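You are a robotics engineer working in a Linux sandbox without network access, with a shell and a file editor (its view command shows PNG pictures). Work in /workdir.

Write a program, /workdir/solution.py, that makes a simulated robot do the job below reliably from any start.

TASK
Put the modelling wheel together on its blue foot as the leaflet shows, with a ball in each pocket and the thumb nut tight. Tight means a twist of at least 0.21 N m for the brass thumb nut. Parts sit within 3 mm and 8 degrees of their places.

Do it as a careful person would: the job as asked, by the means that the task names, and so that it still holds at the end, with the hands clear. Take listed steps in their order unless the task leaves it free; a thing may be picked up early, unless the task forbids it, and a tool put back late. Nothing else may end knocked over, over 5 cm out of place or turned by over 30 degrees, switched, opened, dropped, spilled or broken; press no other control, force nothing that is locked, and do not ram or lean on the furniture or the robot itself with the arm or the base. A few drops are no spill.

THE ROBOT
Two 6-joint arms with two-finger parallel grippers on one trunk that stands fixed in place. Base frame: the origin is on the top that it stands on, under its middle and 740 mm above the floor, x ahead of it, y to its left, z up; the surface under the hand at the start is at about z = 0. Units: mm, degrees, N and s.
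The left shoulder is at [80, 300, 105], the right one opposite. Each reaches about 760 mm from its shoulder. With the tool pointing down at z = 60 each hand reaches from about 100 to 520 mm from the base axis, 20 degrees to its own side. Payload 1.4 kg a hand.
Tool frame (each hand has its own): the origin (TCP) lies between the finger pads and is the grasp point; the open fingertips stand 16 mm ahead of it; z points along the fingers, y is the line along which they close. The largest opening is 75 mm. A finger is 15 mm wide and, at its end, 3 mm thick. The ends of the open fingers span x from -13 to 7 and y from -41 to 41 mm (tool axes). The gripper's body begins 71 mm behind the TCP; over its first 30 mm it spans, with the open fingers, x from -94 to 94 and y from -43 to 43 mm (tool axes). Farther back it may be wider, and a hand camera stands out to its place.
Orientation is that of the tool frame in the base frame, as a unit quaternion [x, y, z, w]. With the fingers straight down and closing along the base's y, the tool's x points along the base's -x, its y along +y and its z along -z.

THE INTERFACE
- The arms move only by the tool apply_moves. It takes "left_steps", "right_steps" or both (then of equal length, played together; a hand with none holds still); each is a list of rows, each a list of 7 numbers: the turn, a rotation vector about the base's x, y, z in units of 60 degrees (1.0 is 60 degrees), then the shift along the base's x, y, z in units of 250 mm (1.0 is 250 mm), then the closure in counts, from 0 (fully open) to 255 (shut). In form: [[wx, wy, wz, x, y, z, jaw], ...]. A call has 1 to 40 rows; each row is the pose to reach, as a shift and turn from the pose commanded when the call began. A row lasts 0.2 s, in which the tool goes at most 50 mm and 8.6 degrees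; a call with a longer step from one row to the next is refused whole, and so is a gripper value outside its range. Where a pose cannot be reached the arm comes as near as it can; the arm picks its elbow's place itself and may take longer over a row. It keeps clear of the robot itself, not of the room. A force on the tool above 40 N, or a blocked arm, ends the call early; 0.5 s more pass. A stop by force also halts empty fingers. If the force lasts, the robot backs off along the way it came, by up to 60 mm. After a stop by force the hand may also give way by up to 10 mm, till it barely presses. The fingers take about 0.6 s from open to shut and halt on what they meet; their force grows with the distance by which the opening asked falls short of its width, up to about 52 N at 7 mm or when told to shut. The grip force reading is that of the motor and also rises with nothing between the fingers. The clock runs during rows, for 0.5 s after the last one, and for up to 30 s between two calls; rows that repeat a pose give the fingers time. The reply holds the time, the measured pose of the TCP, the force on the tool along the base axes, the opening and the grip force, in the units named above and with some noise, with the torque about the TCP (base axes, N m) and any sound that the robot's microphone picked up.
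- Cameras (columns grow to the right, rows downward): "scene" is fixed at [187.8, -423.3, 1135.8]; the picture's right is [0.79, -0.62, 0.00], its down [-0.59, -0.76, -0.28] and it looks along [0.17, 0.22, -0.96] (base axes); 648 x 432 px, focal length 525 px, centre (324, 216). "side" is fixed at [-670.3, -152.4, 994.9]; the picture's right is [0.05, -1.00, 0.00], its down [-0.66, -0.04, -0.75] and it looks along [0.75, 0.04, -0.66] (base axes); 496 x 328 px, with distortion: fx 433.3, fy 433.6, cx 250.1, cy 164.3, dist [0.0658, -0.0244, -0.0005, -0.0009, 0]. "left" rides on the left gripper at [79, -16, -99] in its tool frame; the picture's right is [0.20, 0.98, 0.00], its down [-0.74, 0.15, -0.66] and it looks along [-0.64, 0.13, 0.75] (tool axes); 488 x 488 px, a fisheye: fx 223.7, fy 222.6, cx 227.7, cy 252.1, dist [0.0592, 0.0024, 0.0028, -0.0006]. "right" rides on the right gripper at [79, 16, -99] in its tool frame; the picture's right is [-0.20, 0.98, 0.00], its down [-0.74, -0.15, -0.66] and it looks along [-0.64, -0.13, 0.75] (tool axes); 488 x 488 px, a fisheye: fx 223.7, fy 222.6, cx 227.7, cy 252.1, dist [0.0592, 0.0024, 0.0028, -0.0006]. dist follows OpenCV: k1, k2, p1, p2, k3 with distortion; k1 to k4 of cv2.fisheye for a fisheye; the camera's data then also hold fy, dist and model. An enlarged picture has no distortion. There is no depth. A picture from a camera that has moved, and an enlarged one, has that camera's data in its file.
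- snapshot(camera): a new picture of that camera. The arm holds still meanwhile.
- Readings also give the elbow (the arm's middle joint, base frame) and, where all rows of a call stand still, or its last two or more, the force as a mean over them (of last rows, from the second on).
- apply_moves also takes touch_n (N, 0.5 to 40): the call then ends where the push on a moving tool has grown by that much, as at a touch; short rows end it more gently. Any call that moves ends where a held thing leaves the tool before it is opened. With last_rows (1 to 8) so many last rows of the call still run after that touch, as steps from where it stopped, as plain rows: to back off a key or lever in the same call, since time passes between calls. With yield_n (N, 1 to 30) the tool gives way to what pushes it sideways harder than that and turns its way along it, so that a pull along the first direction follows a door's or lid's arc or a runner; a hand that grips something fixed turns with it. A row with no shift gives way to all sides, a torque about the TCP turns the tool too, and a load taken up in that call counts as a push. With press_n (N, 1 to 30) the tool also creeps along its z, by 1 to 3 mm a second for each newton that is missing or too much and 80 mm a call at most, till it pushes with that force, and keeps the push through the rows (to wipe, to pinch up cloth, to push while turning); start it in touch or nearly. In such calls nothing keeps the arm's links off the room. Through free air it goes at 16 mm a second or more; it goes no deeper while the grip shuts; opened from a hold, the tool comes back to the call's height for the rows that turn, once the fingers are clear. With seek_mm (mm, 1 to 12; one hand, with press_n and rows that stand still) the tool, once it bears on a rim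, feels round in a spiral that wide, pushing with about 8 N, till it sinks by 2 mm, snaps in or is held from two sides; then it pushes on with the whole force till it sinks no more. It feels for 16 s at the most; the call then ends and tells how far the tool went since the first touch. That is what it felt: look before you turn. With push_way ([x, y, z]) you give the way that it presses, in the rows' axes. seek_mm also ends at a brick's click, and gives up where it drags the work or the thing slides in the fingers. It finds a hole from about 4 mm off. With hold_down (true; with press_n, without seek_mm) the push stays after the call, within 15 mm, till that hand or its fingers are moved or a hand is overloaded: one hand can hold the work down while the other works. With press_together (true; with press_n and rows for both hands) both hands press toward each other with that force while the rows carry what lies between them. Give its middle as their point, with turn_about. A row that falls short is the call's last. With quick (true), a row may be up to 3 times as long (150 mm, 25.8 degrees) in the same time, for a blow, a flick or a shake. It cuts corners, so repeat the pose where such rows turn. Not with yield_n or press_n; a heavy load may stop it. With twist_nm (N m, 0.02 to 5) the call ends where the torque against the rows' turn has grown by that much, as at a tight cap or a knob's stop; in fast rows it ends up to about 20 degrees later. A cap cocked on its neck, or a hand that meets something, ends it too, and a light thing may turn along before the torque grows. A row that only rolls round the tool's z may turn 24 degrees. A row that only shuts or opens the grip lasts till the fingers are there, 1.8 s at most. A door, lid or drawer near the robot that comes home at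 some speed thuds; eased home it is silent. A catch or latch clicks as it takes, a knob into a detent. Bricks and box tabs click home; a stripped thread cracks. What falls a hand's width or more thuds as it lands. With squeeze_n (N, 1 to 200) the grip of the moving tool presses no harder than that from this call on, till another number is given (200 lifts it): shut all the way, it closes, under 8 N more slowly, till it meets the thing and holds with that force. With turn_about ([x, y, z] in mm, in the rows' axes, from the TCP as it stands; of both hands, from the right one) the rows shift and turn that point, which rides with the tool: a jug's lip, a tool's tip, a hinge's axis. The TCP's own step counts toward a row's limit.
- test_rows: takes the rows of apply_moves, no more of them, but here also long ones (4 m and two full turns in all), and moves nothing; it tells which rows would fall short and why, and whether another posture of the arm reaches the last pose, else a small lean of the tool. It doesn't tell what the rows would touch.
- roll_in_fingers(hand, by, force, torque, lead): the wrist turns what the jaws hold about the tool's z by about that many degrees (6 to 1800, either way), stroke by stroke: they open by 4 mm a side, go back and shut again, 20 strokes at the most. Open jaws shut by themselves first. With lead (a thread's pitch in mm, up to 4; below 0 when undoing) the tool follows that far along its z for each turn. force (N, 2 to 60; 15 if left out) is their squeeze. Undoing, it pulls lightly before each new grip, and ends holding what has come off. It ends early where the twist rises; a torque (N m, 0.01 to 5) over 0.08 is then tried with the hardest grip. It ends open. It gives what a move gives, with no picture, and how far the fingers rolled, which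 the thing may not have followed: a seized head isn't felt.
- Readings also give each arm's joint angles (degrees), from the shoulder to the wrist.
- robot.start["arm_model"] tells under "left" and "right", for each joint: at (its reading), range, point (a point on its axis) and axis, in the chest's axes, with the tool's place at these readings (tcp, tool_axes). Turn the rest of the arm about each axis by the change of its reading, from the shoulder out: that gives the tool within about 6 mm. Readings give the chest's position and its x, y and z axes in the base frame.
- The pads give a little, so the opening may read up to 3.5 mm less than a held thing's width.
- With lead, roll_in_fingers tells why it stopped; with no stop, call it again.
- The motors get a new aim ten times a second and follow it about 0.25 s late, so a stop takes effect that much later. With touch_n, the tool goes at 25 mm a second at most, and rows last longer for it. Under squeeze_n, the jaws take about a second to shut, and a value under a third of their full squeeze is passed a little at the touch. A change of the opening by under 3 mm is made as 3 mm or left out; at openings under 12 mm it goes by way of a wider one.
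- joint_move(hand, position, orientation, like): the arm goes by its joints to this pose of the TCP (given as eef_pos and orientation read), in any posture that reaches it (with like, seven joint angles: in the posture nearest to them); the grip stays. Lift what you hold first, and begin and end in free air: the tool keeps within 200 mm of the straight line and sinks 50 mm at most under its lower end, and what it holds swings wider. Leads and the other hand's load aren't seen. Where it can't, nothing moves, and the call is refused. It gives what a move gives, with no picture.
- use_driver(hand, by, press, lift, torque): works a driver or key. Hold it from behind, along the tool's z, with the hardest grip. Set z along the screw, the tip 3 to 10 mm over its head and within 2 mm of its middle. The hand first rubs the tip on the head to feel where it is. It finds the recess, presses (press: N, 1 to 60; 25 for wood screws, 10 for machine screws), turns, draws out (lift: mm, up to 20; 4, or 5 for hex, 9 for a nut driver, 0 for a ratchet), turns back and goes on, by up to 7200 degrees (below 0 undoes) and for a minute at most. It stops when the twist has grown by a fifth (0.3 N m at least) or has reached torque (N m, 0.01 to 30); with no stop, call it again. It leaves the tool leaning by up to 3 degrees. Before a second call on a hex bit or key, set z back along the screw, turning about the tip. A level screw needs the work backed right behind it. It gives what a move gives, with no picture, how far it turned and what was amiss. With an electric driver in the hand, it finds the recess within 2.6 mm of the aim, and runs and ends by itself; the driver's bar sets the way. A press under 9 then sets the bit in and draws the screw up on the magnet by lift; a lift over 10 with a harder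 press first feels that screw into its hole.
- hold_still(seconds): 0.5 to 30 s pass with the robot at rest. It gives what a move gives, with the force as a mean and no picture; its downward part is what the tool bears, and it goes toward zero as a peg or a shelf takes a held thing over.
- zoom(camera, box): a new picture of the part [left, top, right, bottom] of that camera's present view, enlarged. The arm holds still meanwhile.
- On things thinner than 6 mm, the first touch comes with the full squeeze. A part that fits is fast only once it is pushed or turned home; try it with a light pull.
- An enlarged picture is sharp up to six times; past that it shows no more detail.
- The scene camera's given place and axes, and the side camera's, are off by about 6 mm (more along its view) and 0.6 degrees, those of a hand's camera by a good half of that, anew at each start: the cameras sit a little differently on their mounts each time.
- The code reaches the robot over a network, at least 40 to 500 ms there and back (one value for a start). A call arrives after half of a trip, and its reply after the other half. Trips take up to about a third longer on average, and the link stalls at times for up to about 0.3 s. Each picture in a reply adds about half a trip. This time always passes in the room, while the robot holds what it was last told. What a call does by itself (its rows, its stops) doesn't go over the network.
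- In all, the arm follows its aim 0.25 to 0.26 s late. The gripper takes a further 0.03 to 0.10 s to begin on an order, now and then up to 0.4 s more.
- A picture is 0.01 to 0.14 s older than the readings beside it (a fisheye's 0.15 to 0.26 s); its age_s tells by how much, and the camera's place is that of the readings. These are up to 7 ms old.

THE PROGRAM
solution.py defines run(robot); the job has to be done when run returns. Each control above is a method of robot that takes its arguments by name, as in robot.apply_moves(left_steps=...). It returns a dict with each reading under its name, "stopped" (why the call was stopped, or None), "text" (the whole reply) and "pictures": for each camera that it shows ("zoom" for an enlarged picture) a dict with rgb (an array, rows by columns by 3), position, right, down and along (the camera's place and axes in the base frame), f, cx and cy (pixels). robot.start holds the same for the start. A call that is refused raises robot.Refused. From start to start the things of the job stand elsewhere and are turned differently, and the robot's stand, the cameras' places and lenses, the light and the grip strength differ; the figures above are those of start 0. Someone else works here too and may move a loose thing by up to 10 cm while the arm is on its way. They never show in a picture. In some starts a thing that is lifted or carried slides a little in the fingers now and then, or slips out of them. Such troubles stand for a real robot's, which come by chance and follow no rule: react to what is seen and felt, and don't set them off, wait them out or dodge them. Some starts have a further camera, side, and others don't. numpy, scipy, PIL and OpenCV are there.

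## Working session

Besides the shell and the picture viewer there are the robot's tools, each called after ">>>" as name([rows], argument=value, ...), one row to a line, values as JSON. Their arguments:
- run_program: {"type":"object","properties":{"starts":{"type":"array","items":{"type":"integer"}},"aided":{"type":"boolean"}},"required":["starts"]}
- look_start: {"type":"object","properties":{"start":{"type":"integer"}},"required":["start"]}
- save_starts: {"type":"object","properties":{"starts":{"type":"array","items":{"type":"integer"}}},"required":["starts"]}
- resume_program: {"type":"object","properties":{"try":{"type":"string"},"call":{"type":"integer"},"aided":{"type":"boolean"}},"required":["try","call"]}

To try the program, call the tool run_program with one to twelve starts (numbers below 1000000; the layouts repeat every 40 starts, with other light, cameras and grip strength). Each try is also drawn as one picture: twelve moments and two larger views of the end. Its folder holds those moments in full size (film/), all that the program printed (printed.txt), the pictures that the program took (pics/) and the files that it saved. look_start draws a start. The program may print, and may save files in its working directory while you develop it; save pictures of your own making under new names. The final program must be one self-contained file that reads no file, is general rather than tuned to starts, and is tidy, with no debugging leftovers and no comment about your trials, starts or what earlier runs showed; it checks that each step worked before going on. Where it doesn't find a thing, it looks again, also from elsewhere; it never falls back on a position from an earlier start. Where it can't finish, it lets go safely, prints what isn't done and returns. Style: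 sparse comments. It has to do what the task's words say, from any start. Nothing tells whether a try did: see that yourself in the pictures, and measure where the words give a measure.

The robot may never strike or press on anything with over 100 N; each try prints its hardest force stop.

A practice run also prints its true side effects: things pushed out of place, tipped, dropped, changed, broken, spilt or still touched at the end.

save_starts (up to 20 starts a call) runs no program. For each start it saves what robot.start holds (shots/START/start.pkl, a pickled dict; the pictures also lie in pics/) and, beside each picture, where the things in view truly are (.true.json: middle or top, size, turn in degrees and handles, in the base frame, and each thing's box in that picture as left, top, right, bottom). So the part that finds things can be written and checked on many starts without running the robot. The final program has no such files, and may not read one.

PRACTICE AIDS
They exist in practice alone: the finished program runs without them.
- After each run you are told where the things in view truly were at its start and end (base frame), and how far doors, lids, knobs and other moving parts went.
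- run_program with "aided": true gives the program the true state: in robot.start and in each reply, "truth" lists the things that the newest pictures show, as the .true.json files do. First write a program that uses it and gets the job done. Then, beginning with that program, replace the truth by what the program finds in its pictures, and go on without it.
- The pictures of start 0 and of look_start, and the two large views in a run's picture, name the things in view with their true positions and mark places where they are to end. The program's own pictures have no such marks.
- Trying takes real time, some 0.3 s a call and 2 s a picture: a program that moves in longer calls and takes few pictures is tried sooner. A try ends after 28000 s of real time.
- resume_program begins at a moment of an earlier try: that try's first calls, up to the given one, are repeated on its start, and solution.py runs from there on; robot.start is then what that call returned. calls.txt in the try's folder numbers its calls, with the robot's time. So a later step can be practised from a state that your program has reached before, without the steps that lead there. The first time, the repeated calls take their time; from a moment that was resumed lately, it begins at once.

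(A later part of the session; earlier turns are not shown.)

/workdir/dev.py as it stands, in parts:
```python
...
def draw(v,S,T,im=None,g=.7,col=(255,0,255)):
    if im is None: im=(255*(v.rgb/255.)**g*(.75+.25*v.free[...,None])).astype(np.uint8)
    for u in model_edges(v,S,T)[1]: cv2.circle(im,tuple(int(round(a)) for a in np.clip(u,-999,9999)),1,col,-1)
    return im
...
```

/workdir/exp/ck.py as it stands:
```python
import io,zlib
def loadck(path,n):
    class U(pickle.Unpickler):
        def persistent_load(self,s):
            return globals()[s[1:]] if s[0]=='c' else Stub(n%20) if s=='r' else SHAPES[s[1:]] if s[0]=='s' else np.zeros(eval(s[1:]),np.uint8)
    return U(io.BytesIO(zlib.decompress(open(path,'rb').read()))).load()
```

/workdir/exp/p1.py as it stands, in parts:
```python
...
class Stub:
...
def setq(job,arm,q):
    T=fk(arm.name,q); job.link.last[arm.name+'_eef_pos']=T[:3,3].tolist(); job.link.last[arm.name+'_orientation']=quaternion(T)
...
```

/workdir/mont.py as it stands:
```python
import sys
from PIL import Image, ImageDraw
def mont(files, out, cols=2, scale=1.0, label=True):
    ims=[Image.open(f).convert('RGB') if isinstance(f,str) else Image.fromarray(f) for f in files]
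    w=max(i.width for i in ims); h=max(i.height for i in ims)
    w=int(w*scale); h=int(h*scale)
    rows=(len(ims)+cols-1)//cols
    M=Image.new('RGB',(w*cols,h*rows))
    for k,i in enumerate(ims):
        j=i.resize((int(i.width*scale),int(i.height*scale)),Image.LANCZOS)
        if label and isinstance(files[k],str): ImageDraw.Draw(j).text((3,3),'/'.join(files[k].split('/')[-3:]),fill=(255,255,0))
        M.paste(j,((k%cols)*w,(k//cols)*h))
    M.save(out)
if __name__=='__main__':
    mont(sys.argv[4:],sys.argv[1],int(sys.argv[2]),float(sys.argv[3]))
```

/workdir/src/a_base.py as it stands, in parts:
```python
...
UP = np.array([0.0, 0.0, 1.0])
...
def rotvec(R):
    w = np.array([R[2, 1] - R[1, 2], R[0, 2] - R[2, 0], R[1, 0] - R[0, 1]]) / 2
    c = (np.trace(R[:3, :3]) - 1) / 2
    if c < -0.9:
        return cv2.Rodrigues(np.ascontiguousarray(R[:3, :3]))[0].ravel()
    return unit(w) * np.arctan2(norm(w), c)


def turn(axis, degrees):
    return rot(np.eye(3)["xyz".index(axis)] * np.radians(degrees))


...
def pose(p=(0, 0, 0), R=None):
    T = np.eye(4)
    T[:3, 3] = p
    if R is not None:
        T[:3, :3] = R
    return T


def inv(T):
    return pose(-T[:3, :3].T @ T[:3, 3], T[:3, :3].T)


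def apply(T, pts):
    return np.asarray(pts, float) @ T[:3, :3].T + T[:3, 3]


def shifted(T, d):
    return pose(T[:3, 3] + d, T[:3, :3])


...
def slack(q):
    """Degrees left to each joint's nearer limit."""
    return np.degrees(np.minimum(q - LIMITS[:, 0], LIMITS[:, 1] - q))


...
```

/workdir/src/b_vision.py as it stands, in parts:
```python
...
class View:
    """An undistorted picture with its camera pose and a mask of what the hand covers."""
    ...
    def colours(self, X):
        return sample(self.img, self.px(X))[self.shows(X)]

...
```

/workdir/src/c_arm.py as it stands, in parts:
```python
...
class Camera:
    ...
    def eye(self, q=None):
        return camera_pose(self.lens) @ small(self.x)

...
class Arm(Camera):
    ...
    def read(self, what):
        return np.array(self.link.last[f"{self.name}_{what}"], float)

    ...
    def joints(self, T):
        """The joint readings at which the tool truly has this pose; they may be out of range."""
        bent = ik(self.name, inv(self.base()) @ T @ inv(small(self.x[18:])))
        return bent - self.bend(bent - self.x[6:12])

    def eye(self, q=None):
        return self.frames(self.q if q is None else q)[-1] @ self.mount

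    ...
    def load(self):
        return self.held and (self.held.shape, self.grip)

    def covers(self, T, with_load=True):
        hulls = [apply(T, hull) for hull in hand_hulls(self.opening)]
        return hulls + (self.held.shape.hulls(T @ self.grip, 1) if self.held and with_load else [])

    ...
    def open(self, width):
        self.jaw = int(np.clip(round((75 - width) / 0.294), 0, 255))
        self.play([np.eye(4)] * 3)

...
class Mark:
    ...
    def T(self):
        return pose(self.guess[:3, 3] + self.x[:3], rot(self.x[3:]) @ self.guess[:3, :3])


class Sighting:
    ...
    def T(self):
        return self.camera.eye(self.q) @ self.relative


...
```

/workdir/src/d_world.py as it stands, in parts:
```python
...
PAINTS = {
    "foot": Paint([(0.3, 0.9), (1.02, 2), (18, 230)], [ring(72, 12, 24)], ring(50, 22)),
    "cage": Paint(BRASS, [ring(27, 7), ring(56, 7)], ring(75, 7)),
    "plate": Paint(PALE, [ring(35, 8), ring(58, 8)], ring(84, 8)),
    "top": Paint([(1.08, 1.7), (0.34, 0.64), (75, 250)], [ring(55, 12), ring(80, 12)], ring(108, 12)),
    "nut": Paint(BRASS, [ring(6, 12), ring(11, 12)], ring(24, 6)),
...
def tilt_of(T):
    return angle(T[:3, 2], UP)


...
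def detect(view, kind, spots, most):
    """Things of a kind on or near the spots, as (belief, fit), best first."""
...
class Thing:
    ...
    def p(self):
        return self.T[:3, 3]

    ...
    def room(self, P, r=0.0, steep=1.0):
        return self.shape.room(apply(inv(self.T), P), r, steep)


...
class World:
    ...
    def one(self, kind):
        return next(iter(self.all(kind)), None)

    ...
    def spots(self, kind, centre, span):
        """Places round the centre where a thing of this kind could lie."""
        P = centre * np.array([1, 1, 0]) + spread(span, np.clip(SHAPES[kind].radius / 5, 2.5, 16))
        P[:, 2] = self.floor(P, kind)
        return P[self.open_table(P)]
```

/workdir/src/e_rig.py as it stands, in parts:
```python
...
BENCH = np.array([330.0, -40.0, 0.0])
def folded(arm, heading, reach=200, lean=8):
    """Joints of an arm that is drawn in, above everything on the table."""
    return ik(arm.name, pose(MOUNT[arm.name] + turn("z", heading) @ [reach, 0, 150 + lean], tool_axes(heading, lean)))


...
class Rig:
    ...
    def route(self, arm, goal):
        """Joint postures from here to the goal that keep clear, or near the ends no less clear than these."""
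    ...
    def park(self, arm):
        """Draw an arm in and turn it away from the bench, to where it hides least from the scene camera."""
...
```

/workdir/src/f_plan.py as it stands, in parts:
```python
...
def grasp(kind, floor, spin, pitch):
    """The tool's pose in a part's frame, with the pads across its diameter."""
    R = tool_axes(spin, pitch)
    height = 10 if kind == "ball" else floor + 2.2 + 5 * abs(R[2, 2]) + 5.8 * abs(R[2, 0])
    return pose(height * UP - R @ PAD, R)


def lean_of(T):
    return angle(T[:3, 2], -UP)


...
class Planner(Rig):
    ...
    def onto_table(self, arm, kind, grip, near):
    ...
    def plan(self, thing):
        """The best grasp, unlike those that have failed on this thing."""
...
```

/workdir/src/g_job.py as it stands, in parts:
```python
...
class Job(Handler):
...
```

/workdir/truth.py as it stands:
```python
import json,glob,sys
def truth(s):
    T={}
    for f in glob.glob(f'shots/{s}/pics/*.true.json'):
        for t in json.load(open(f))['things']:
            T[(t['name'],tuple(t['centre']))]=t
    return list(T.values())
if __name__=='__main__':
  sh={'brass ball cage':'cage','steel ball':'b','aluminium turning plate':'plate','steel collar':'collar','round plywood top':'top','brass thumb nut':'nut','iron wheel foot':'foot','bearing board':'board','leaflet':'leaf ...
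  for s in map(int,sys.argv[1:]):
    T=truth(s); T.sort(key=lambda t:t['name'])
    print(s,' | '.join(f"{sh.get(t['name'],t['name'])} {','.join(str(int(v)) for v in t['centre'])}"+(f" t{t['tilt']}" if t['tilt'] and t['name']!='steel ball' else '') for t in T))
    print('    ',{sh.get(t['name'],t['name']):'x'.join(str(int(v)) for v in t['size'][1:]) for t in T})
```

View /workdir/tmp/m.png

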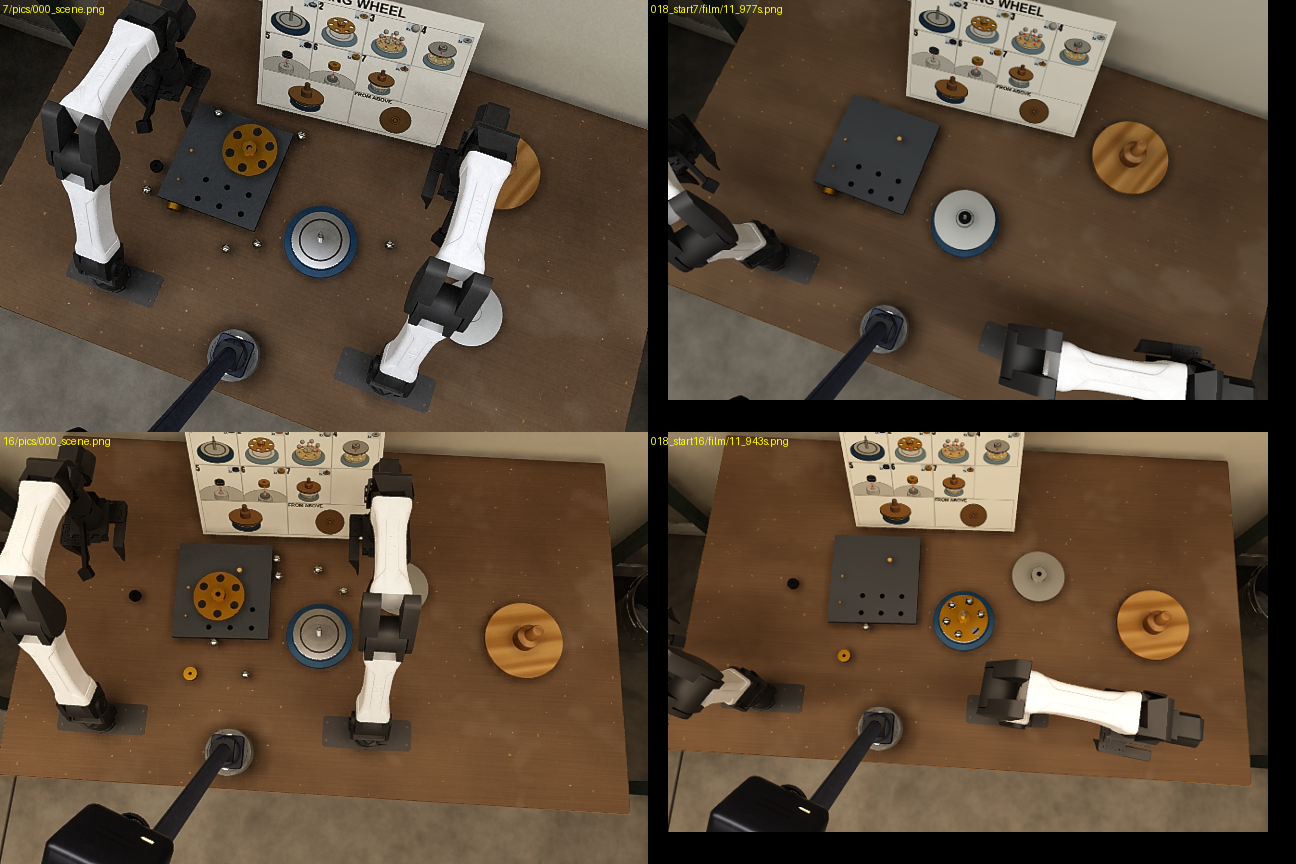

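```bash
cd /workdir && cat > exp/p5.py <<'EOF'
__name__='x'
exec(open('/workdir/exp/p1.py').read()); exec(open('/workdir/exp/ck.py').read())
job=loadck('runs/018_start7/ck_258.pkl',7); job.failed=[]
nut=job.world.one('nut'); print(nut.T)
job.go=lambda arm,q:(job.route(arm,q),setq(job,arm,q))
for a in job.arms: job.park(a)
for i in range(4):
    t=time.time(); c=job.plan(nut); print(c.arm.name,round(c.cost,1),c.style,c.opening,np.degrees(c.arm.joints(c.T)).round(),'lean',round(lean_of(c.T)),job.room(c.arm,[c.arm.joints(c.T)],c.opening,steep=4).round(),round(time.time()-t))
    job.world.things.remove(nut); g=inv(c.T)@nut.T; d=job.onto_table(c.arm,'nut',g,nut.p); job.world.things.append(nut)
    print('   ',round(d.cost,1),d.style,round(tilt_of(d.T@g)),round(lean_of(d.T)),np.degrees(c.arm.joints(d.T)).round())
    job.failed.append(c)
EOF
python3 exp/p5.py; awk -F'[][]' '$2>=155 && $2<=220' runs/018_start16/log.txt | cut -c1-190 | grep -v "\.  *\. [rl] [0-9][0-9] " | head -50; ls runs/018_start16/v01[5-9]* runs/018_start16/v02*
```

```text
[[ -0.01   0.09  -1.   236.23]
 [  0.    -1.    -0.09 239.51]
 [ -1.    -0.     0.01  15.66]
 [  0.     0.     0.     1.  ]]
[155]    . r 4 [ 0.2 -0.1 34.1] 156  p [ 233.6 -163.3   82.1] F [-0.2 -0.3 -0.7] tz 0.05 w 29.0 g 0.0 t 256.1 
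[156] TRUE ball [ 237. -169.   32.] tilt 20
[156] note right cage q 0.72 seen 0.84 shift [-0.1 -0.6  0.1] tilt 0.06 mark [ 278.4 -182.8   22. ] local [0.  0.  0.1] 0.02
[156] pockets [ 1 -1  1  1  0  1]
[156] PLAN ball [244.6  61.9   0. ] right 3.29 (0, np.int64(-8)) 36 [  74.    26.1    7.1  -38.6    7.9 -104.3] cpu 2.95
[157]    . r 23 [  1.3 236.1  -4.3] 156  p [232.9  74.   78.8] F [0.2 0.  0.3] tz -0.02 w 29.0 g 0.1 t 265.4 
[158]    . r 2 [0. 0. 0.] 133  p [233.4  73.8  78.5] F [-0.5 -0.6  0.2] tz -0.02 w 36.0 g 0.1 t 266.7 
[159] note right ball q 0.83 seen 1.0 shift [1.8 0.7 0.1] tilt 0.0 mark [244.6  62.4  -0.7] local [0.8 0.1 0.7] 0.0
[160]    . r 4 [  3.1   0.1 -31.6] 133  p [236.6  73.4  48. ] F [-0.1 -1.1  1.7] tz -0.01 w 36.0 g 0.0 t 268.7 
[161] WEAK ball 0.16 0.48 1.0
[161] TROUBLE the ball is not where it was
[162]    . r 11 [ 0.6 -0.8 74.9] 133  p [239.5  71.8 120.3] F [ 0.   0.  -1.1] tz 0.01 w 36.0 g 0.1 t 272.2 
[163]    . r 40 [-144.8 -568.8   37.7] 133  p [  94.1 -497.   159.8] F [ 0.1  1.4 -0.2] tz 0.02 w 36.0 g 0.1 t 281.0 
[164]    . r 1 [0. 0. 0.] 133  p [  93.9 -497.1  159.8] F [ 0.1  1.4 -0.1] tz 0.07 w 36.0 g 0.0 t 281.9 
[165] note scene foot q 0.91 seen 1.0 shift [-0.5  0.3  0.6] tilt 0.22 mark [ 279.1 -182.     0. ] local [-0.  -0.   0.1] 0.04
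[166] note scene board q 1.0 seen 1.0 shift [-0.2 -0.1 -0.9] tilt 0.5 mark [378.   54.3  -0. ] local [ 0.   0.  -0.2] 0.13
[167] note scene plate q 0.87 seen 1.0 shift [-0.1 -0.2  0.2] tilt 0.17 mark [ 409.5 -365.9    0. ] local [-0. -0.  0.] 0.04
[168] note scene top q 0.95 seen 0.85 shift [-0.3  0.3  1.3] tilt 0.29 mark [ 297.5 -655.3    0. ] local [-0.   0.   0.1] 0.09
[169] note scene nut q 0.94 seen 1.0 shift [ 0.1 -0.  -0.1] tilt 0.04 mark [174.2 111.    0. ] local [ 0. -0. -0.] 0.0
[170] note scene collar q 0.92 seen 1.0 shift [-0.2 -0.1  0.2] tilt 0.05 mark [355.9 266.5   0. ] local [-0. -0.  0.] 0.01
[171] note scene cage q 0.76 seen 1.0 shift [-0.2  0.1  1.6] tilt 0.56 mark [ 282.5 -179.8   22. ] local [ 0.3  0.  -0. ] 0.02
[171] pockets [1 1 1 1 0 1]
[190] note scene ball q 0.54 seen 1.0 shift [0. 0. 0.] tilt 0.0 mark [248.4  64.3  -0. ] local [ 0. -0. -0.] 0.0
[190] PLAN ball [248.4  64.3  -0. ] right 3.6 (0, 0) 36 [  70.5   27.7    2.7  -33.6    0.2 -107.6] cpu 3.09
[191]    . r 40 [143.4 569.9 -82.3] 133  p [239.6  74.2  77.6] F [0.  0.2 0.5] tz 0.0 w 36.0 g 0.0 t 308.0 
[192]    . r 1 [0. 0. 0.] 133  p [239.6  74.2  77.5] F [ 0.3 -0.2  0.3] tz -0.02 w 36.0 g 0.1 t 308.9 
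[193] note right ball q 0.77 seen 1.0 shift [1.1 1.  0. ] tilt 0.0 mark [248.7  64.8  -0.6] local [0.6 0.3 0.7] 0.0
[194]    . r 4 [ -1.4  -0.  -31. ] 133  p [237.2  72.5  46.6] F [0.  0.  0.3] tz -0.04 w 36.0 g 0.1 t 311.1 
[195] WEAK ball 0.36 0.58 1.0
[195] TROUBLE the ball is not where it was
[196]    . r 11 [ 0.5 -0.9 75. ] 133  p [237.9  72.8 120. ] F [-0.9 -1.1 -0.4] tz -0.01 w 36.0 g 0.0 t 314.5 
[197]    . r 40 [-188.1 -580.3   38.7] 133  p [  48.7 -507.8  160.4] F [ 0.3 -0.6  0.4] tz 0.01 w 36.0 g 0.1 t 323.4 
[198]    . r 4 [-24.6  10.6  -0.7] 133  p [  24.7 -497.3  159.3] F [-0.1 -0.4  0.2] tz 0.0 w 36.0 g 0.0 t 324.9 
[199] note scene foot q 0.91 seen 1.0 shift [-0.4 -0.1  0.7] tilt 0.02 mark [ 282.3 -180.     0. ] local [-0.1 -0.   0.1] 0.03
[200] note scene board q 1.0 seen 1.0 shift [ 0.1  0.  -0.5] tilt 0.27 mark [379.5  55.5  -0. ] local [ 0.   0.  -0.1] 0.11
[201] note scene plate q 0.9 seen 1.0 shift [ 0.2 -0.1 -0.3] tilt 0.06 mark [ 411. -365.   -0.] local [ 0.1 -0.  -0.1] 0.02
[202] note scene top q 0.93 seen 1.0 shift [-0.5  0.5  1.5] tilt 0.24 mark [ 297.9 -654.5    0. ] local [-0.1  0.1  0.2] 0.06
[203] note scene nut q 0.95 seen 1.0 shift [ 0.1  0.1 -0.1] tilt 0.05 mark [175.1 111.5   0. ] local [ 0.1  0.  -0. ] 0.01
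[204] note scene collar q 0.91 seen 1.0 shift [ 0.1 -0.  -0. ] tilt 0.03 mark [356.8 267.    0. ] local [ 0.1 -0.  -0. ] 0.0
[205] note scene cage q 0.79 seen 1.0 shift [-0.2  0.1  1.5] tilt 0.55 mark [ 283.2 -179.4   22. ] local [0.3 0.  0. ] 0.0
[205] pockets [1 1 1 1 0 1]
[212] note scene ball q 0.69 seen 1.0 shift [0. 0. 0.] tilt 0.0 mark [249.6  64.8  -0. ] local [ 0.  0. -0.] 0.0
[212] PLAN ball [249.6  64.8  -0. ] right 4.08 (0, np.int64(-8)) 36 [  73.9   26.2    6.9  -38.6    8.  -104.4] cpu 3.33
[213]    . r 40 [259.7 531.2 -75.1] 133  p [284.3  32.4  84.5] F [-1.1 -1.6 -1.2] tz -0.01 w 36.0 g 0.1 t 344.6 
[214]    . r 4 [-48.6  39.2  -6.3] 133  p [236.   72.4  78.5] F [-0.4 -1.2 -0.3] tz -0.03 w 36.0 g 0.0 t 346.1 
[215] note right ball q 0.81 seen 1.0 shift [ 0.9  0.5 -0.1] tilt 0.0 mark [249.9  65.1  -0.5] local [0.4 0.1 0.4] 0.0
[216]    . r 4 [  0.5   1.6 -31.7] 133  p [235.6  74.3  45.8] F [ 0.4 -0.9  0.1] tz 0.01 w 36.0 g 0.0 t 348.1 
[217] WEAK ball 0.16 0.54 1.0
[217] TROUBLE the ball is not where it was
[218]    . r 11 [ 0.6 -0.9 77.1] 133  p [235.5  75.6 121.3] F [ 0.8  0.  -0.5] tz 0.02 w 36.0 g 0.1 t 351.6 
runs/018_start16/v0150_057_cage.jpg
runs/018_start16/v0151_058_held.jpg
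runs/018_start16/v0156_059_cage.jpg
runs/018_start16/v0159_060_ball.jpg
runs/018_start16/v0161_061_weak.jpg
runs/018_start16/v0165_062_foot.jpg
runs/018_start16/v0166_063_board.jpg
runs/018_start16/v0167_064_plate.jpg
runs/018_start16/v0168_065_top.jpg
runs/018_start16/v0169_066_nut.jpg
runs/018_start16/v0170_067_collar.jpg
runs/018_start16/v0171_068_cage.jpg
runs/018_start16/v0190_069_ball.jpg
runs/018_start16/v0193_070_ball.jpg
runs/018_start16/v0195_071_weak.jpg
runs/018_start16/v0199_072_foot.jpg
runs/018_start16/v0200_073_board.jpg
runs/018_start16/v0201_074_plate.jpg
runs/018_start16/v0202_075_top.jpg
runs/018_start16/v0203_076_nut.jpg
runs/018_start16/v0204_077_collar.jpg
runs/018_start16/v0205_078_cage.jpg
runs/018_start16/v0212_079_ball.jpg
runs/018_start16/v0215_080_ball.jpg
runs/018_start16/v0217_081_weak.jpg
runs/018_start16/v0221_082_foot.jpg
runs/018_start16/v0222_083_board.jpg
runs/018_start16/v0223_084_plate.jpg
runs/018_start16/v0224_085_top.jpg
runs/018_start16/v0225_086_nut.jpg
runs/018_start16/v0226_087_collar.jpg
runs/018_start16/v0227_088_cage.jpg
runs/018_start16/v0246_089_plate.jpg
runs/018_start16/v0258_090_foot.jpg
runs/018_start16/v0260_091_foot.jpg
runs/018_start16/v0262_092_foot.jpg
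runs/018_start16/v0264_093_foot.jpg
runs/018_start16/v0266_094_foot.jpg
runs/018_start16/v0286_095_ball.jpg
runs/018_start16/v0290_096_ball.jpg
runs/018_start16/v0292_097_weak.jpg
runs/018_start16/v0292_098_ball.jpg
runs/018_start16/v0299_099_foot.jpgTraceback (most recent call last):
  File "/workdir/exp/p5.py", line 8, in <module>
    t=time.time(); c=job.plan(nut); print(c.arm.name,round(c.cost,1),c.style,c.opening,np.degrees(c.arm.joints(c.T)).round(),'lean',round(lean_of(c.T)),job.room(c.arm,[c.arm.joints(c.T)],c.opening,steep=4).round(),round(time.time()-t))
                                          ^^^^^^^^^^
AttributeError: 'NoneType' object has no attribute 'name'
```

```bash
cd /workdir && cd runs/018_start16 && python3 ../../mont.py ../../tmp/m.png 4 0.6 v0159_060* v0161_061* v0195_071* v0217_081* v0290_096* v0292_097* v0190_069* v0212_079* ; awk -F'[][]' '$2>=286 && $2<=298' log.txt | cut -c1-250
```

```text
[286] note left ball q 0.48 seen 1.0 shift [0. 0. 0.] tilt 0.0 mark [244.8  63.2  -0. ] local [-0.1  0.7 -0. ] 0.0
[286] PLAN ball [244.8  63.2  -0. ] right 8.18 (0, np.int64(-32)) 36 [  82.7   18.6   29.4  -64.9   29.8 -113.9] cpu 4.48
[287]    . l 20 [-46.4 352.6 -16.2] 0  p [161.2 473.5 156.7] F [ 0.2 -0.2  0.3] tz -0.01 w 74.9 g 0.0 t 430.4 
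[288]    . r 40 [292.4 489.3 -72.7] 133  p [319.3  -9.7  87.5] F [ 0.1 -1.1  0.1] tz -0.01 w 36.0 g 0.1 t 439.2 
[289]    . r 6 [-92.9  79.   -7.3] 133  p [227.6  69.1  77.9] F [-0.4 -1.   0.7] tz 0.02 w 36.0 g 0.0 t 441.1 
[290] note right ball q 0.9 seen 1.0 shift [ 4.5  0.8 -0.2] tilt 0.0 mark [248.7  63.9  -0.1] local [ 0.   0.  -0.2] 0.0
[291]    . r 4 [  3.2   0.8 -30.3] 133  p [229.7  71.5  49.1] F [0.5 0.4 1.1] tz -0.01 w 36.0 g 0.1 t 443.1 
[292] WEAK ball 0.68 0.48 1.0
[292] note right ball q 0.48 seen 1.0 shift [ 2.  -0.3  0.1] tilt 0.0 mark [249.5  63.8   0. ] local [ 1.  -0.2  0. ] 0.0
[293]    . r 2 [ 3.2 -1.9 -1.2] 133  p [231.3  69.2  47.1] F [-0.3  1.7  0. ] tz -0.01 w 36.0 g 0.0 t 444.9 
[294]    . r 2 [1.6 0.4 0.8] 133  p [232.6  69.   47.3] F [ 0.2  1.2 -0.3] tz -0.01 w 36.0 g 0.0 t 446.1 
[295]    . r 5 [  0.1   0.7 -18.5] 133 {'touch_n': 10} p [234.8  68.   36. ] F [-2.4  0.6  2.1] tz -0.04 w 36.0 g 0.1 t 447.9 ["stopped in row 5 (right hand): the force on the tool changed by as much as was asked; the commanded pose now lies on the r
[295] TROUBLE the fingers met something over the ball
[296]    . r 13 [ 0.9 -0.7 90.1] 133  p [235.2  67.5 124.2] F [ 0.5 -0.1 -0.5] tz -0.03 w 36.0 g 0.1 t 451.2 
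[297]    . r 40 [-166.7 -582.9   27.6] 133  p [  68.  -516.2  152. ] F [-0.5  0.3 -1.1] tz 0.0 w 36.0 g 0.1 t 460.0 
[298]    . r 6 [-43.2  18.5   6.2] 133  p [  24.1 -497.6  158.5] F [ 0.8 -0.8  1.2] tz -0.01 w 36.0 g 0.0 t 462.0 
```

View /workdir/tmp/m.png

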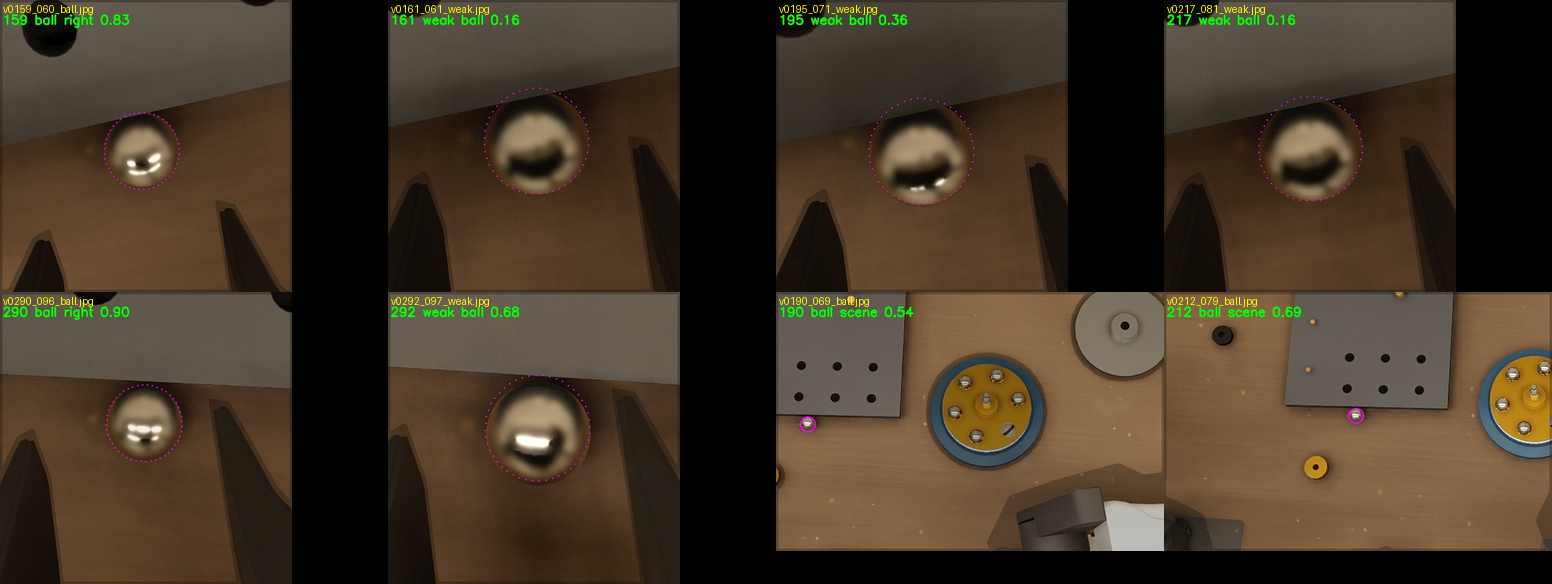

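```bash
cd /workdir && cat > exp/p6.py <<'EOF'
__name__='x'
exec(open('/workdir/exp/p1.py').read()); exec(open('/workdir/exp/ck.py').read())
job=loadck('runs/018_start7/ck_258.pkl',7); job.failed=[]
nut=job.world.one('nut')
job.go=lambda arm,q:(job.route(arm,q),setq(job,arm,q))
for a in job.arms: job.park(a); print(np.degrees(a.q).round(),a.x[:3],np.degrees(a.x[3:12]))
print([(t.kind,t.p.round()) for t in job.world.things])
for arm in job.arms:
  for spin in (0,180):
    for pitch in (-96,-84,-72,-60,-52,52,60,72,84,96):
        T=nut.T@grasp('nut',.5,spin,pitch); q=arm.joints(T)
        if lean_of(T)<60: print(arm.name,spin,pitch,np.degrees(q).round(),slack(q).min().round(),job.room(arm,[q,arm.joints(shifted(T,50*UP))],40,steep=4,alone=arm is not job.main).min(0).round())
EOF
python3 exp/p6.py
```

```text
[-80. -13.  18. -13.  -0.  -0.] [-7.89 -2.07 -0.87] [-0.14 -0.87  0.    0.    0.1   0.11  0.37 -0.79 -1.63]
[ 60. -13.  17. -13.  -0.   0.] [13.7  -2.95 -5.47] [-0.15 -0.88 -0.22 -0.11  0.14 -0.15  6.54 -0.37 -0.17]
[('leaflet', array([639., -34.,   0.])), ('board', array([353., 170.,   0.])), ('foot', array([267., -82.,  -0.])), ('top', array([ 552., -391.,    0.])), ('nut', array([236., 240.,  16.]))]
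right 0 52 [ 87.  69. -59. -19.  37. -98.] 13.0 [170. -22. -67.  31. 249.   3. 165. 471.   5. 479.]
right 0 60 [ 85.  76. -77.  -7.  29. -99.] -5.0 [167.  -8. -55.  31. 249.   0. 147. 461.   3. 459.]
right 0 72 [  81.   74.  -77.   -3.   17. -101.] -5.0 [163.   3. -20.  20. 249.   2. 145. 451. -10. 433.]
right 0 84 [  78.   73.  -77.    1.    5. -105.] -5.0 [153.  15.  17.   3. 238.   7. 169. 475.   0. 411.]
right 0 96 [  74.   72.  -77.    5.   -6. -108.] -8.0 [140.  27.  35. -20. 214.  12. 159. 474.  18. 395.]
right 180 -96 [ 66.  74. -77.   4.  -6.  64.] -7.0 [141.  30.  69. -49. 224.   5. 135. 440.  24. 395.]
right 180 -84 [ 69.  73. -77.   0.   5.  67.] -5.0 [153.  17.  49. -33. 238.   4. 151. 453.  13. 422.]
right 180 -72 [ 73.  72. -77.  -4.  16.  70.] -5.0 [164.   1.  29. -16. 255.   7. 167. 468.  -1. 441.]
right 180 -60 [ 76.  72. -77.  -7.  28.  72.] -5.0 [168. -18.  10.   4. 252.   3. 179. 484. -13. 457.]
right 180 -52 [ 79.  73. -77. -10.  36.  73.] -5.0 [170. -30.  -3.  18. 250.   2. 168. 474.  -8. 469.]
left 0 52 [-81. -45.  78. -42. -37.  94.] 4.0 [-31. -22. 377.  31. 249.   3. 196. 592.   5. 479.]
left 0 60 [-68. -50.  74. -40. -28. 108.] 8.0 [-30. -12. 392.  33. 249.   0. 209. 578.   5. 458.]
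left 0 72 [-49. -46.  68. -39. -14. 126.] -10.0 [-22.   5. 417.  36. 248.   0. 209. 561.   5. 428.]
left 0 84 [-35. -36.  61. -36.  -3. 140.] -24.0 [-12.  22. 427.  40. 234.   0. 208. 573.   5. 399.]
left 0 96 [-25. -24.  54. -30.   4. 149.] -33.0 [  6.  41. 437.  40. 203.   1. 206. 568.   5. 374.]
left 180 -96 [-13.  -3.  41. -38.   3. -18.] 35.0 [ 44.  49. 464.  40. 185.  -2. 206. 526.   5. 327.]
left 180 -84 [-16. -16.  49. -45.  -2. -22.] 33.0 [ 25.  36. 453.  41. 222.  -1. 206. 548.   5. 365.]
left 180 -72 [-22. -29.  56. -50.  -7. -26.] 26.0 [ 13.  18. 443.  37. 247.  -1. 207. 554.   5. 408.]
left 180 -60 [-30. -42.  64. -53. -16. -32.] 18.0 [ 11.  -9. 432.  34. 248.   2. 208. 562.   5. 449.]
left 180 -52 [-37. -50.  68. -54. -24. -37.] 14.0 [  8. -28. 426.  33. 249.   2. 209. 567.   5. 465.]
```

```bash
cd /workdir && cut -c1-200 runs/018_start18/log.txt | head -20; ls runs/018_start18/pics; python3 truth.py 18 | cut -c1-400;  grep -h "lower" runs/018_start*/log.txt runs/014_start*/log.txt | awk '{gsub(/[\[\]]/," "); a[$3]=a[$3]" "$6} END{for(k in a) print k":"a[k]}'; python3 mont.py tmp/m.png 2 1.0 runs/018_start18/pics/*zoom.png shots/18/pics/*scene.png
```

```text
[1]    . r 8 [-137.6   -1.6   26.8] 0  p [ 259.8 -299.6  157.2] F [ 0.5 -0.2  0.7] tz -0.01 w 75.0 g 0.0 t 2.2 
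[2]    . l 9 [-139.6    2.1   39. ] 0  p [259.6 298.3 158.6] F [1.3 0.5 1. ] tz -0.01 w 75.0 g 0.0 t 4.6 
[6] TROUBLE the leaflet was not found
[7]    . r 22 [-299.6 -173.6    0.8] 0  p [ -39.5 -472.2  159.3] F [ 0.3 -0.2  0. ] tz 0.0 w 75.0 g 0.2 t 12.7 
[8]    . l 22 [-299.6  174.9   -0.5] 0  p [-39.1 474.3 158.4] F [-0.4  1.   0.9] tz 0.03 w 75.0 g 0.0 t 17.8 
000_left.json
000_left.png
000_right.json
000_right.png
000_scene.json
000_scene.png
000_side.json
000_side.png
003_zoom.json
003_zoom.png
004_zoom.json
004_zoom.png
006_zoom.json
006_zoom.png
007_zoom.json
007_zoom.png
18 plate 243,-387,12 | board 385,60,13 | cage 437,28,24 | nut 454,146,20 | foot 280,-180,44 | leaf 639,-149,133 | top 478,-535,48 | b 378,216,10 | b 300,-84,10 | b 285,6,24 | b 440,-134,10 | b 482,-125,10 | b 204,-35,10 | collar 115,108,5
     {'plate': '136x24', 'board': '235x26', 'cage': '117x19', 'nut': '31x12', 'foot': '156x88', 'leaf': '193x265', 'top': '180x95', 'b': '20x20', 'collar': '28x9'}
43.5: 0.2 0.8 0.5 0.6 -0.2 -0.5 -0.3 -0.3
67.8: -0. 2. 0.3 1. 0.3 0.4 1.2 -0.5 1.4
84.5: 0.5 1.4 2.6 2.2 1.8 -1.3 -0.4 1.2 0.2 0.9
51.5: -0. -0.6 -0.3 0.3 0.7
23.5: 0.6 -0.4 -1. 0.9 1. 0.5 -0.1 0.4 1.3 0.5 -0.1 -0.2
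61: 1.5 0.8 -0.3 0.1 1.4 0.2 1.7 1.4 1.6 -0.6 -0.4 -0. 0.8 0.4 0. 0.1 0.3 0.5 -0.4 1.2 1.9 -0.3 1.2 -0.3 0.3 1.6
82: -1.1 0.9 1.2 0.2 -0.1 -0.6 0.5 -0.5 -0.2 -0.9 0.1 1.7 -0.3 1. 2.1 -0.7 1.5 -0.3 0. 0.5 1.9 -0.3 0.3 -0.1 0.4 -0.2 0.9 -0.4 -0.2 -0.6 0.2 2.1 -0.8 0. -0.1 0.1
```

View /workdir/tmp/m.png

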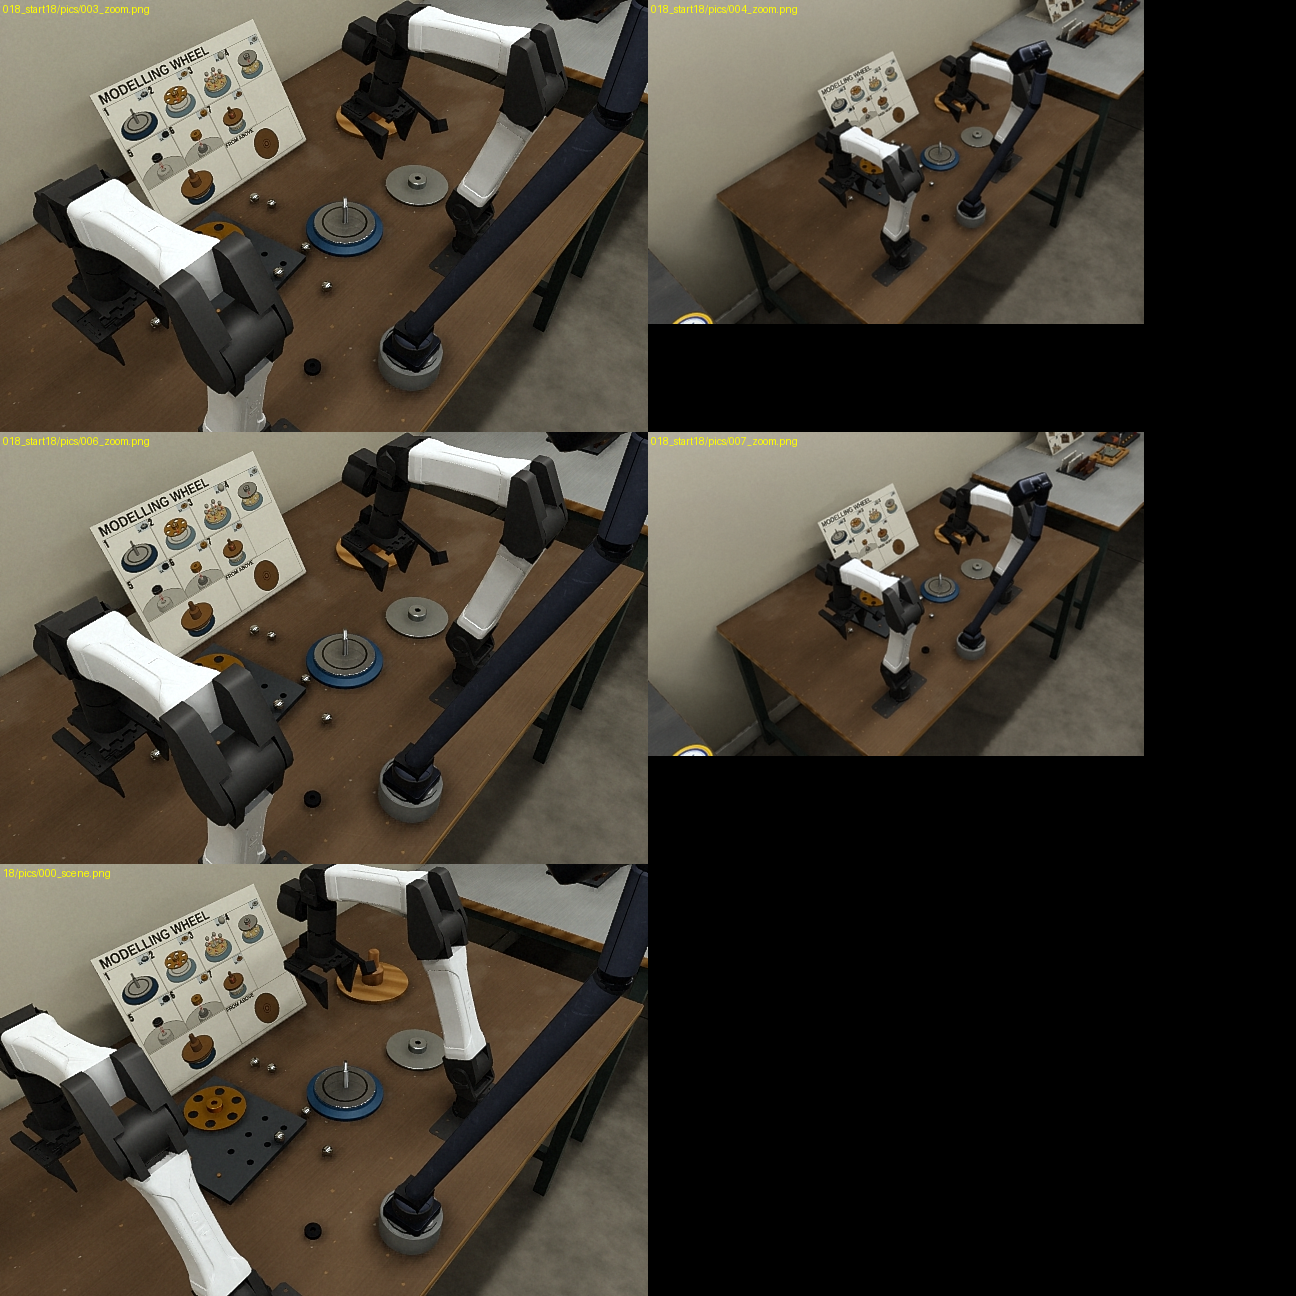

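```bash
cd /workdir && cat > exp/p7.py <<'EOF'
__name__='x'
exec(open('/workdir/exp/p1.py').read())
import json
job=Job(Stub(18))
for a in job.arms: setq(job,a,folded(a,0))
j=json.load(open('runs/018_start18/pics/003_zoom.json')); cam=job.cameras[0]; C=cam.eye()
v=View(cv2.imread('runs/018_start18/pics/003_zoom.png')[...,::-1].copy(),j['f'],(j['cx'],j['cy']),C,[apply(inv(C),h) for h in job.covers(cam)])
_e=examine; ims=[]
def examine(view,thing,*a):
    r=_e(view,thing,*a); print(thing.p,np.degrees(rotvec(thing.T)),r[0],r[1] and (r[1].p,r[1].quality,r[1].seen)); ims.append(draw(v,thing.shape,thing.T,draw(v,thing.shape,r[1].T),col=(0,255,0))); return r
print(detect(v,'leaflet',job.world.spots('leaflet',BENCH,620),6))
T=pose([639,-149,0],turn('z',-90)); print(v.colours(apply(T,PAINTS['leaflet'].inside)).round().T)
mont(ims,'tmp/m.png',3,.7)
EOF
python3 exp/p7.py
```

```text
[ 602. -200.    0.] [  0.   0. -60.] 0.38 (array([ 630.71, -207.99,    0.08]), np.float64(0.38), np.float64(1.0))
[ 618. -280.    0.] [  0.   0. -42.] 0.2777777777777778 (array([ 602.3 , -290.64,   -0.  ]), np.float64(0.2777777777777778), np.float64(0.99))
[746. -72.   0.] [  0.   0. -30.] 0.325 (array([770.48, -51.89,  -0.03]), np.float64(0.325), np.float64(1.0))
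[ 746. -168.    0.] [  0.   0. -36.] 0.37948717948717947 (array([ 780.02, -174.62,   -0.01]), np.float64(0.37948717948717947), np.float64(0.975))
[ 698. -280.    0.] [  0.   0. -60.] 0.296875 (array([ 673.73, -242.91,   -0.03]), np.float64(0.296875), np.float64(0.96))
[ 842. -312.    0.] [   0.    0. -168.] 0.21333333333333335 (array([ 870.04, -318.69,   -0.01]), np.float64(0.21333333333333335), np.float64(0.75))
[]
[[181.  24. 189. 186. 186.  76. 185. 191. 148. 128. 149. 112. 152. 103. 196. 193. 195.]
 [178.  33. 186. 181. 183.  53. 181. 188. 145. 125. 146. 109. 149. 111. 193. 190. 193.]
 [161.  41. 168. 164. 165.  28. 163. 170. 127. 109. 129.  96. 132. 104. 174. 173. 175.]]
```

>>> save_starts(starts=[40,41,42,43,44,45,46,47,48,49,50,51,52,53,54,55,56,57,58,59])

```text
shots/40: start.pkl, pics/000_scene.true.json, pics/000_right.true.json, pics/000_left.true.json, pics/000_side.true.json
shots/41: start.pkl, pics/000_scene.true.json, pics/000_right.true.json, pics/000_left.true.json, pics/000_side.true.json
shots/42: start.pkl, pics/000_scene.true.json, pics/000_right.true.json, pics/000_left.true.json, pics/000_side.true.json
shots/43: start.pkl, pics/000_scene.true.json, pics/000_right.true.json, pics/000_left.true.json, pics/000_side.true.json
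shots/44: start.pkl, pics/000_scene.true.json, pics/000_right.true.json, pics/000_left.true.json, pics/000_side.true.json
shots/45: start.pkl, pics/000_scene.true.json, pics/000_right.true.json, pics/000_left.true.json, pics/000_side.true.json
shots/46: start.pkl, pics/000_scene.true.json, pics/000_right.true.json, pics/000_left.true.json, pics/000_side.true.json
shots/47: start.pkl, pics/000_scene.true.json, pics/000_right.true.json, pics/000_left.true.json, pics/000_side.true.json
shots/48: start.pkl, pics/000_scene.true.json, pics/000_right.true.json, pics/000_left.true.json, pics/000_side.true.json
shots/49: start.pkl, pics/000_scene.true.json, pics/000_right.true.json, pics/000_left.true.json, pics/000_side.true.json
shots/50: start.pkl, pics/000_scene.true.json, pics/000_right.true.json, pics/000_left.true.json, pics/000_side.true.json
shots/51: start.pkl, pics/000_scene.true.json, pics/000_right.true.json, pics/000_left.true.json, pics/000_side.true.json
shots/52: start.pkl, pics/000_scene.true.json, pics/000_right.true.json, pics/000_left.true.json, pics/000_side.true.json
shots/53: start.pkl, pics/000_scene.true.json, pics/000_right.true.json, pics/000_left.true.json, pics/000_side.true.json
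shots/54: start.pkl, pics/000_scene.true.json, pics/000_right.true.json, pics/000_left.true.json, pics/000_side.true.json
shots/55: start.pkl, pics/000_scene.true.json, pics/000_right.true.json, pics/000_left.true.json, pics/000_side.true.json
shots/56: start.pkl, pics/000_scene.true.json, pics/000_right.true.json, pics/000_left.true.json, pics/000_side.true.json
shots/57: start.pkl, pics/000_scene.true.json, pics/000_right.true.json, pics/000_left.true.json, pics/000_side.true.json
shots/58: start.pkl, pics/000_scene.true.json, pics/000_right.true.json, pics/000_left.true.json, pics/000_side.true.json
shots/59: start.pkl, pics/000_scene.true.json, pics/000_right.true.json, pics/000_left.true.json, pics/000_side.true.json
```

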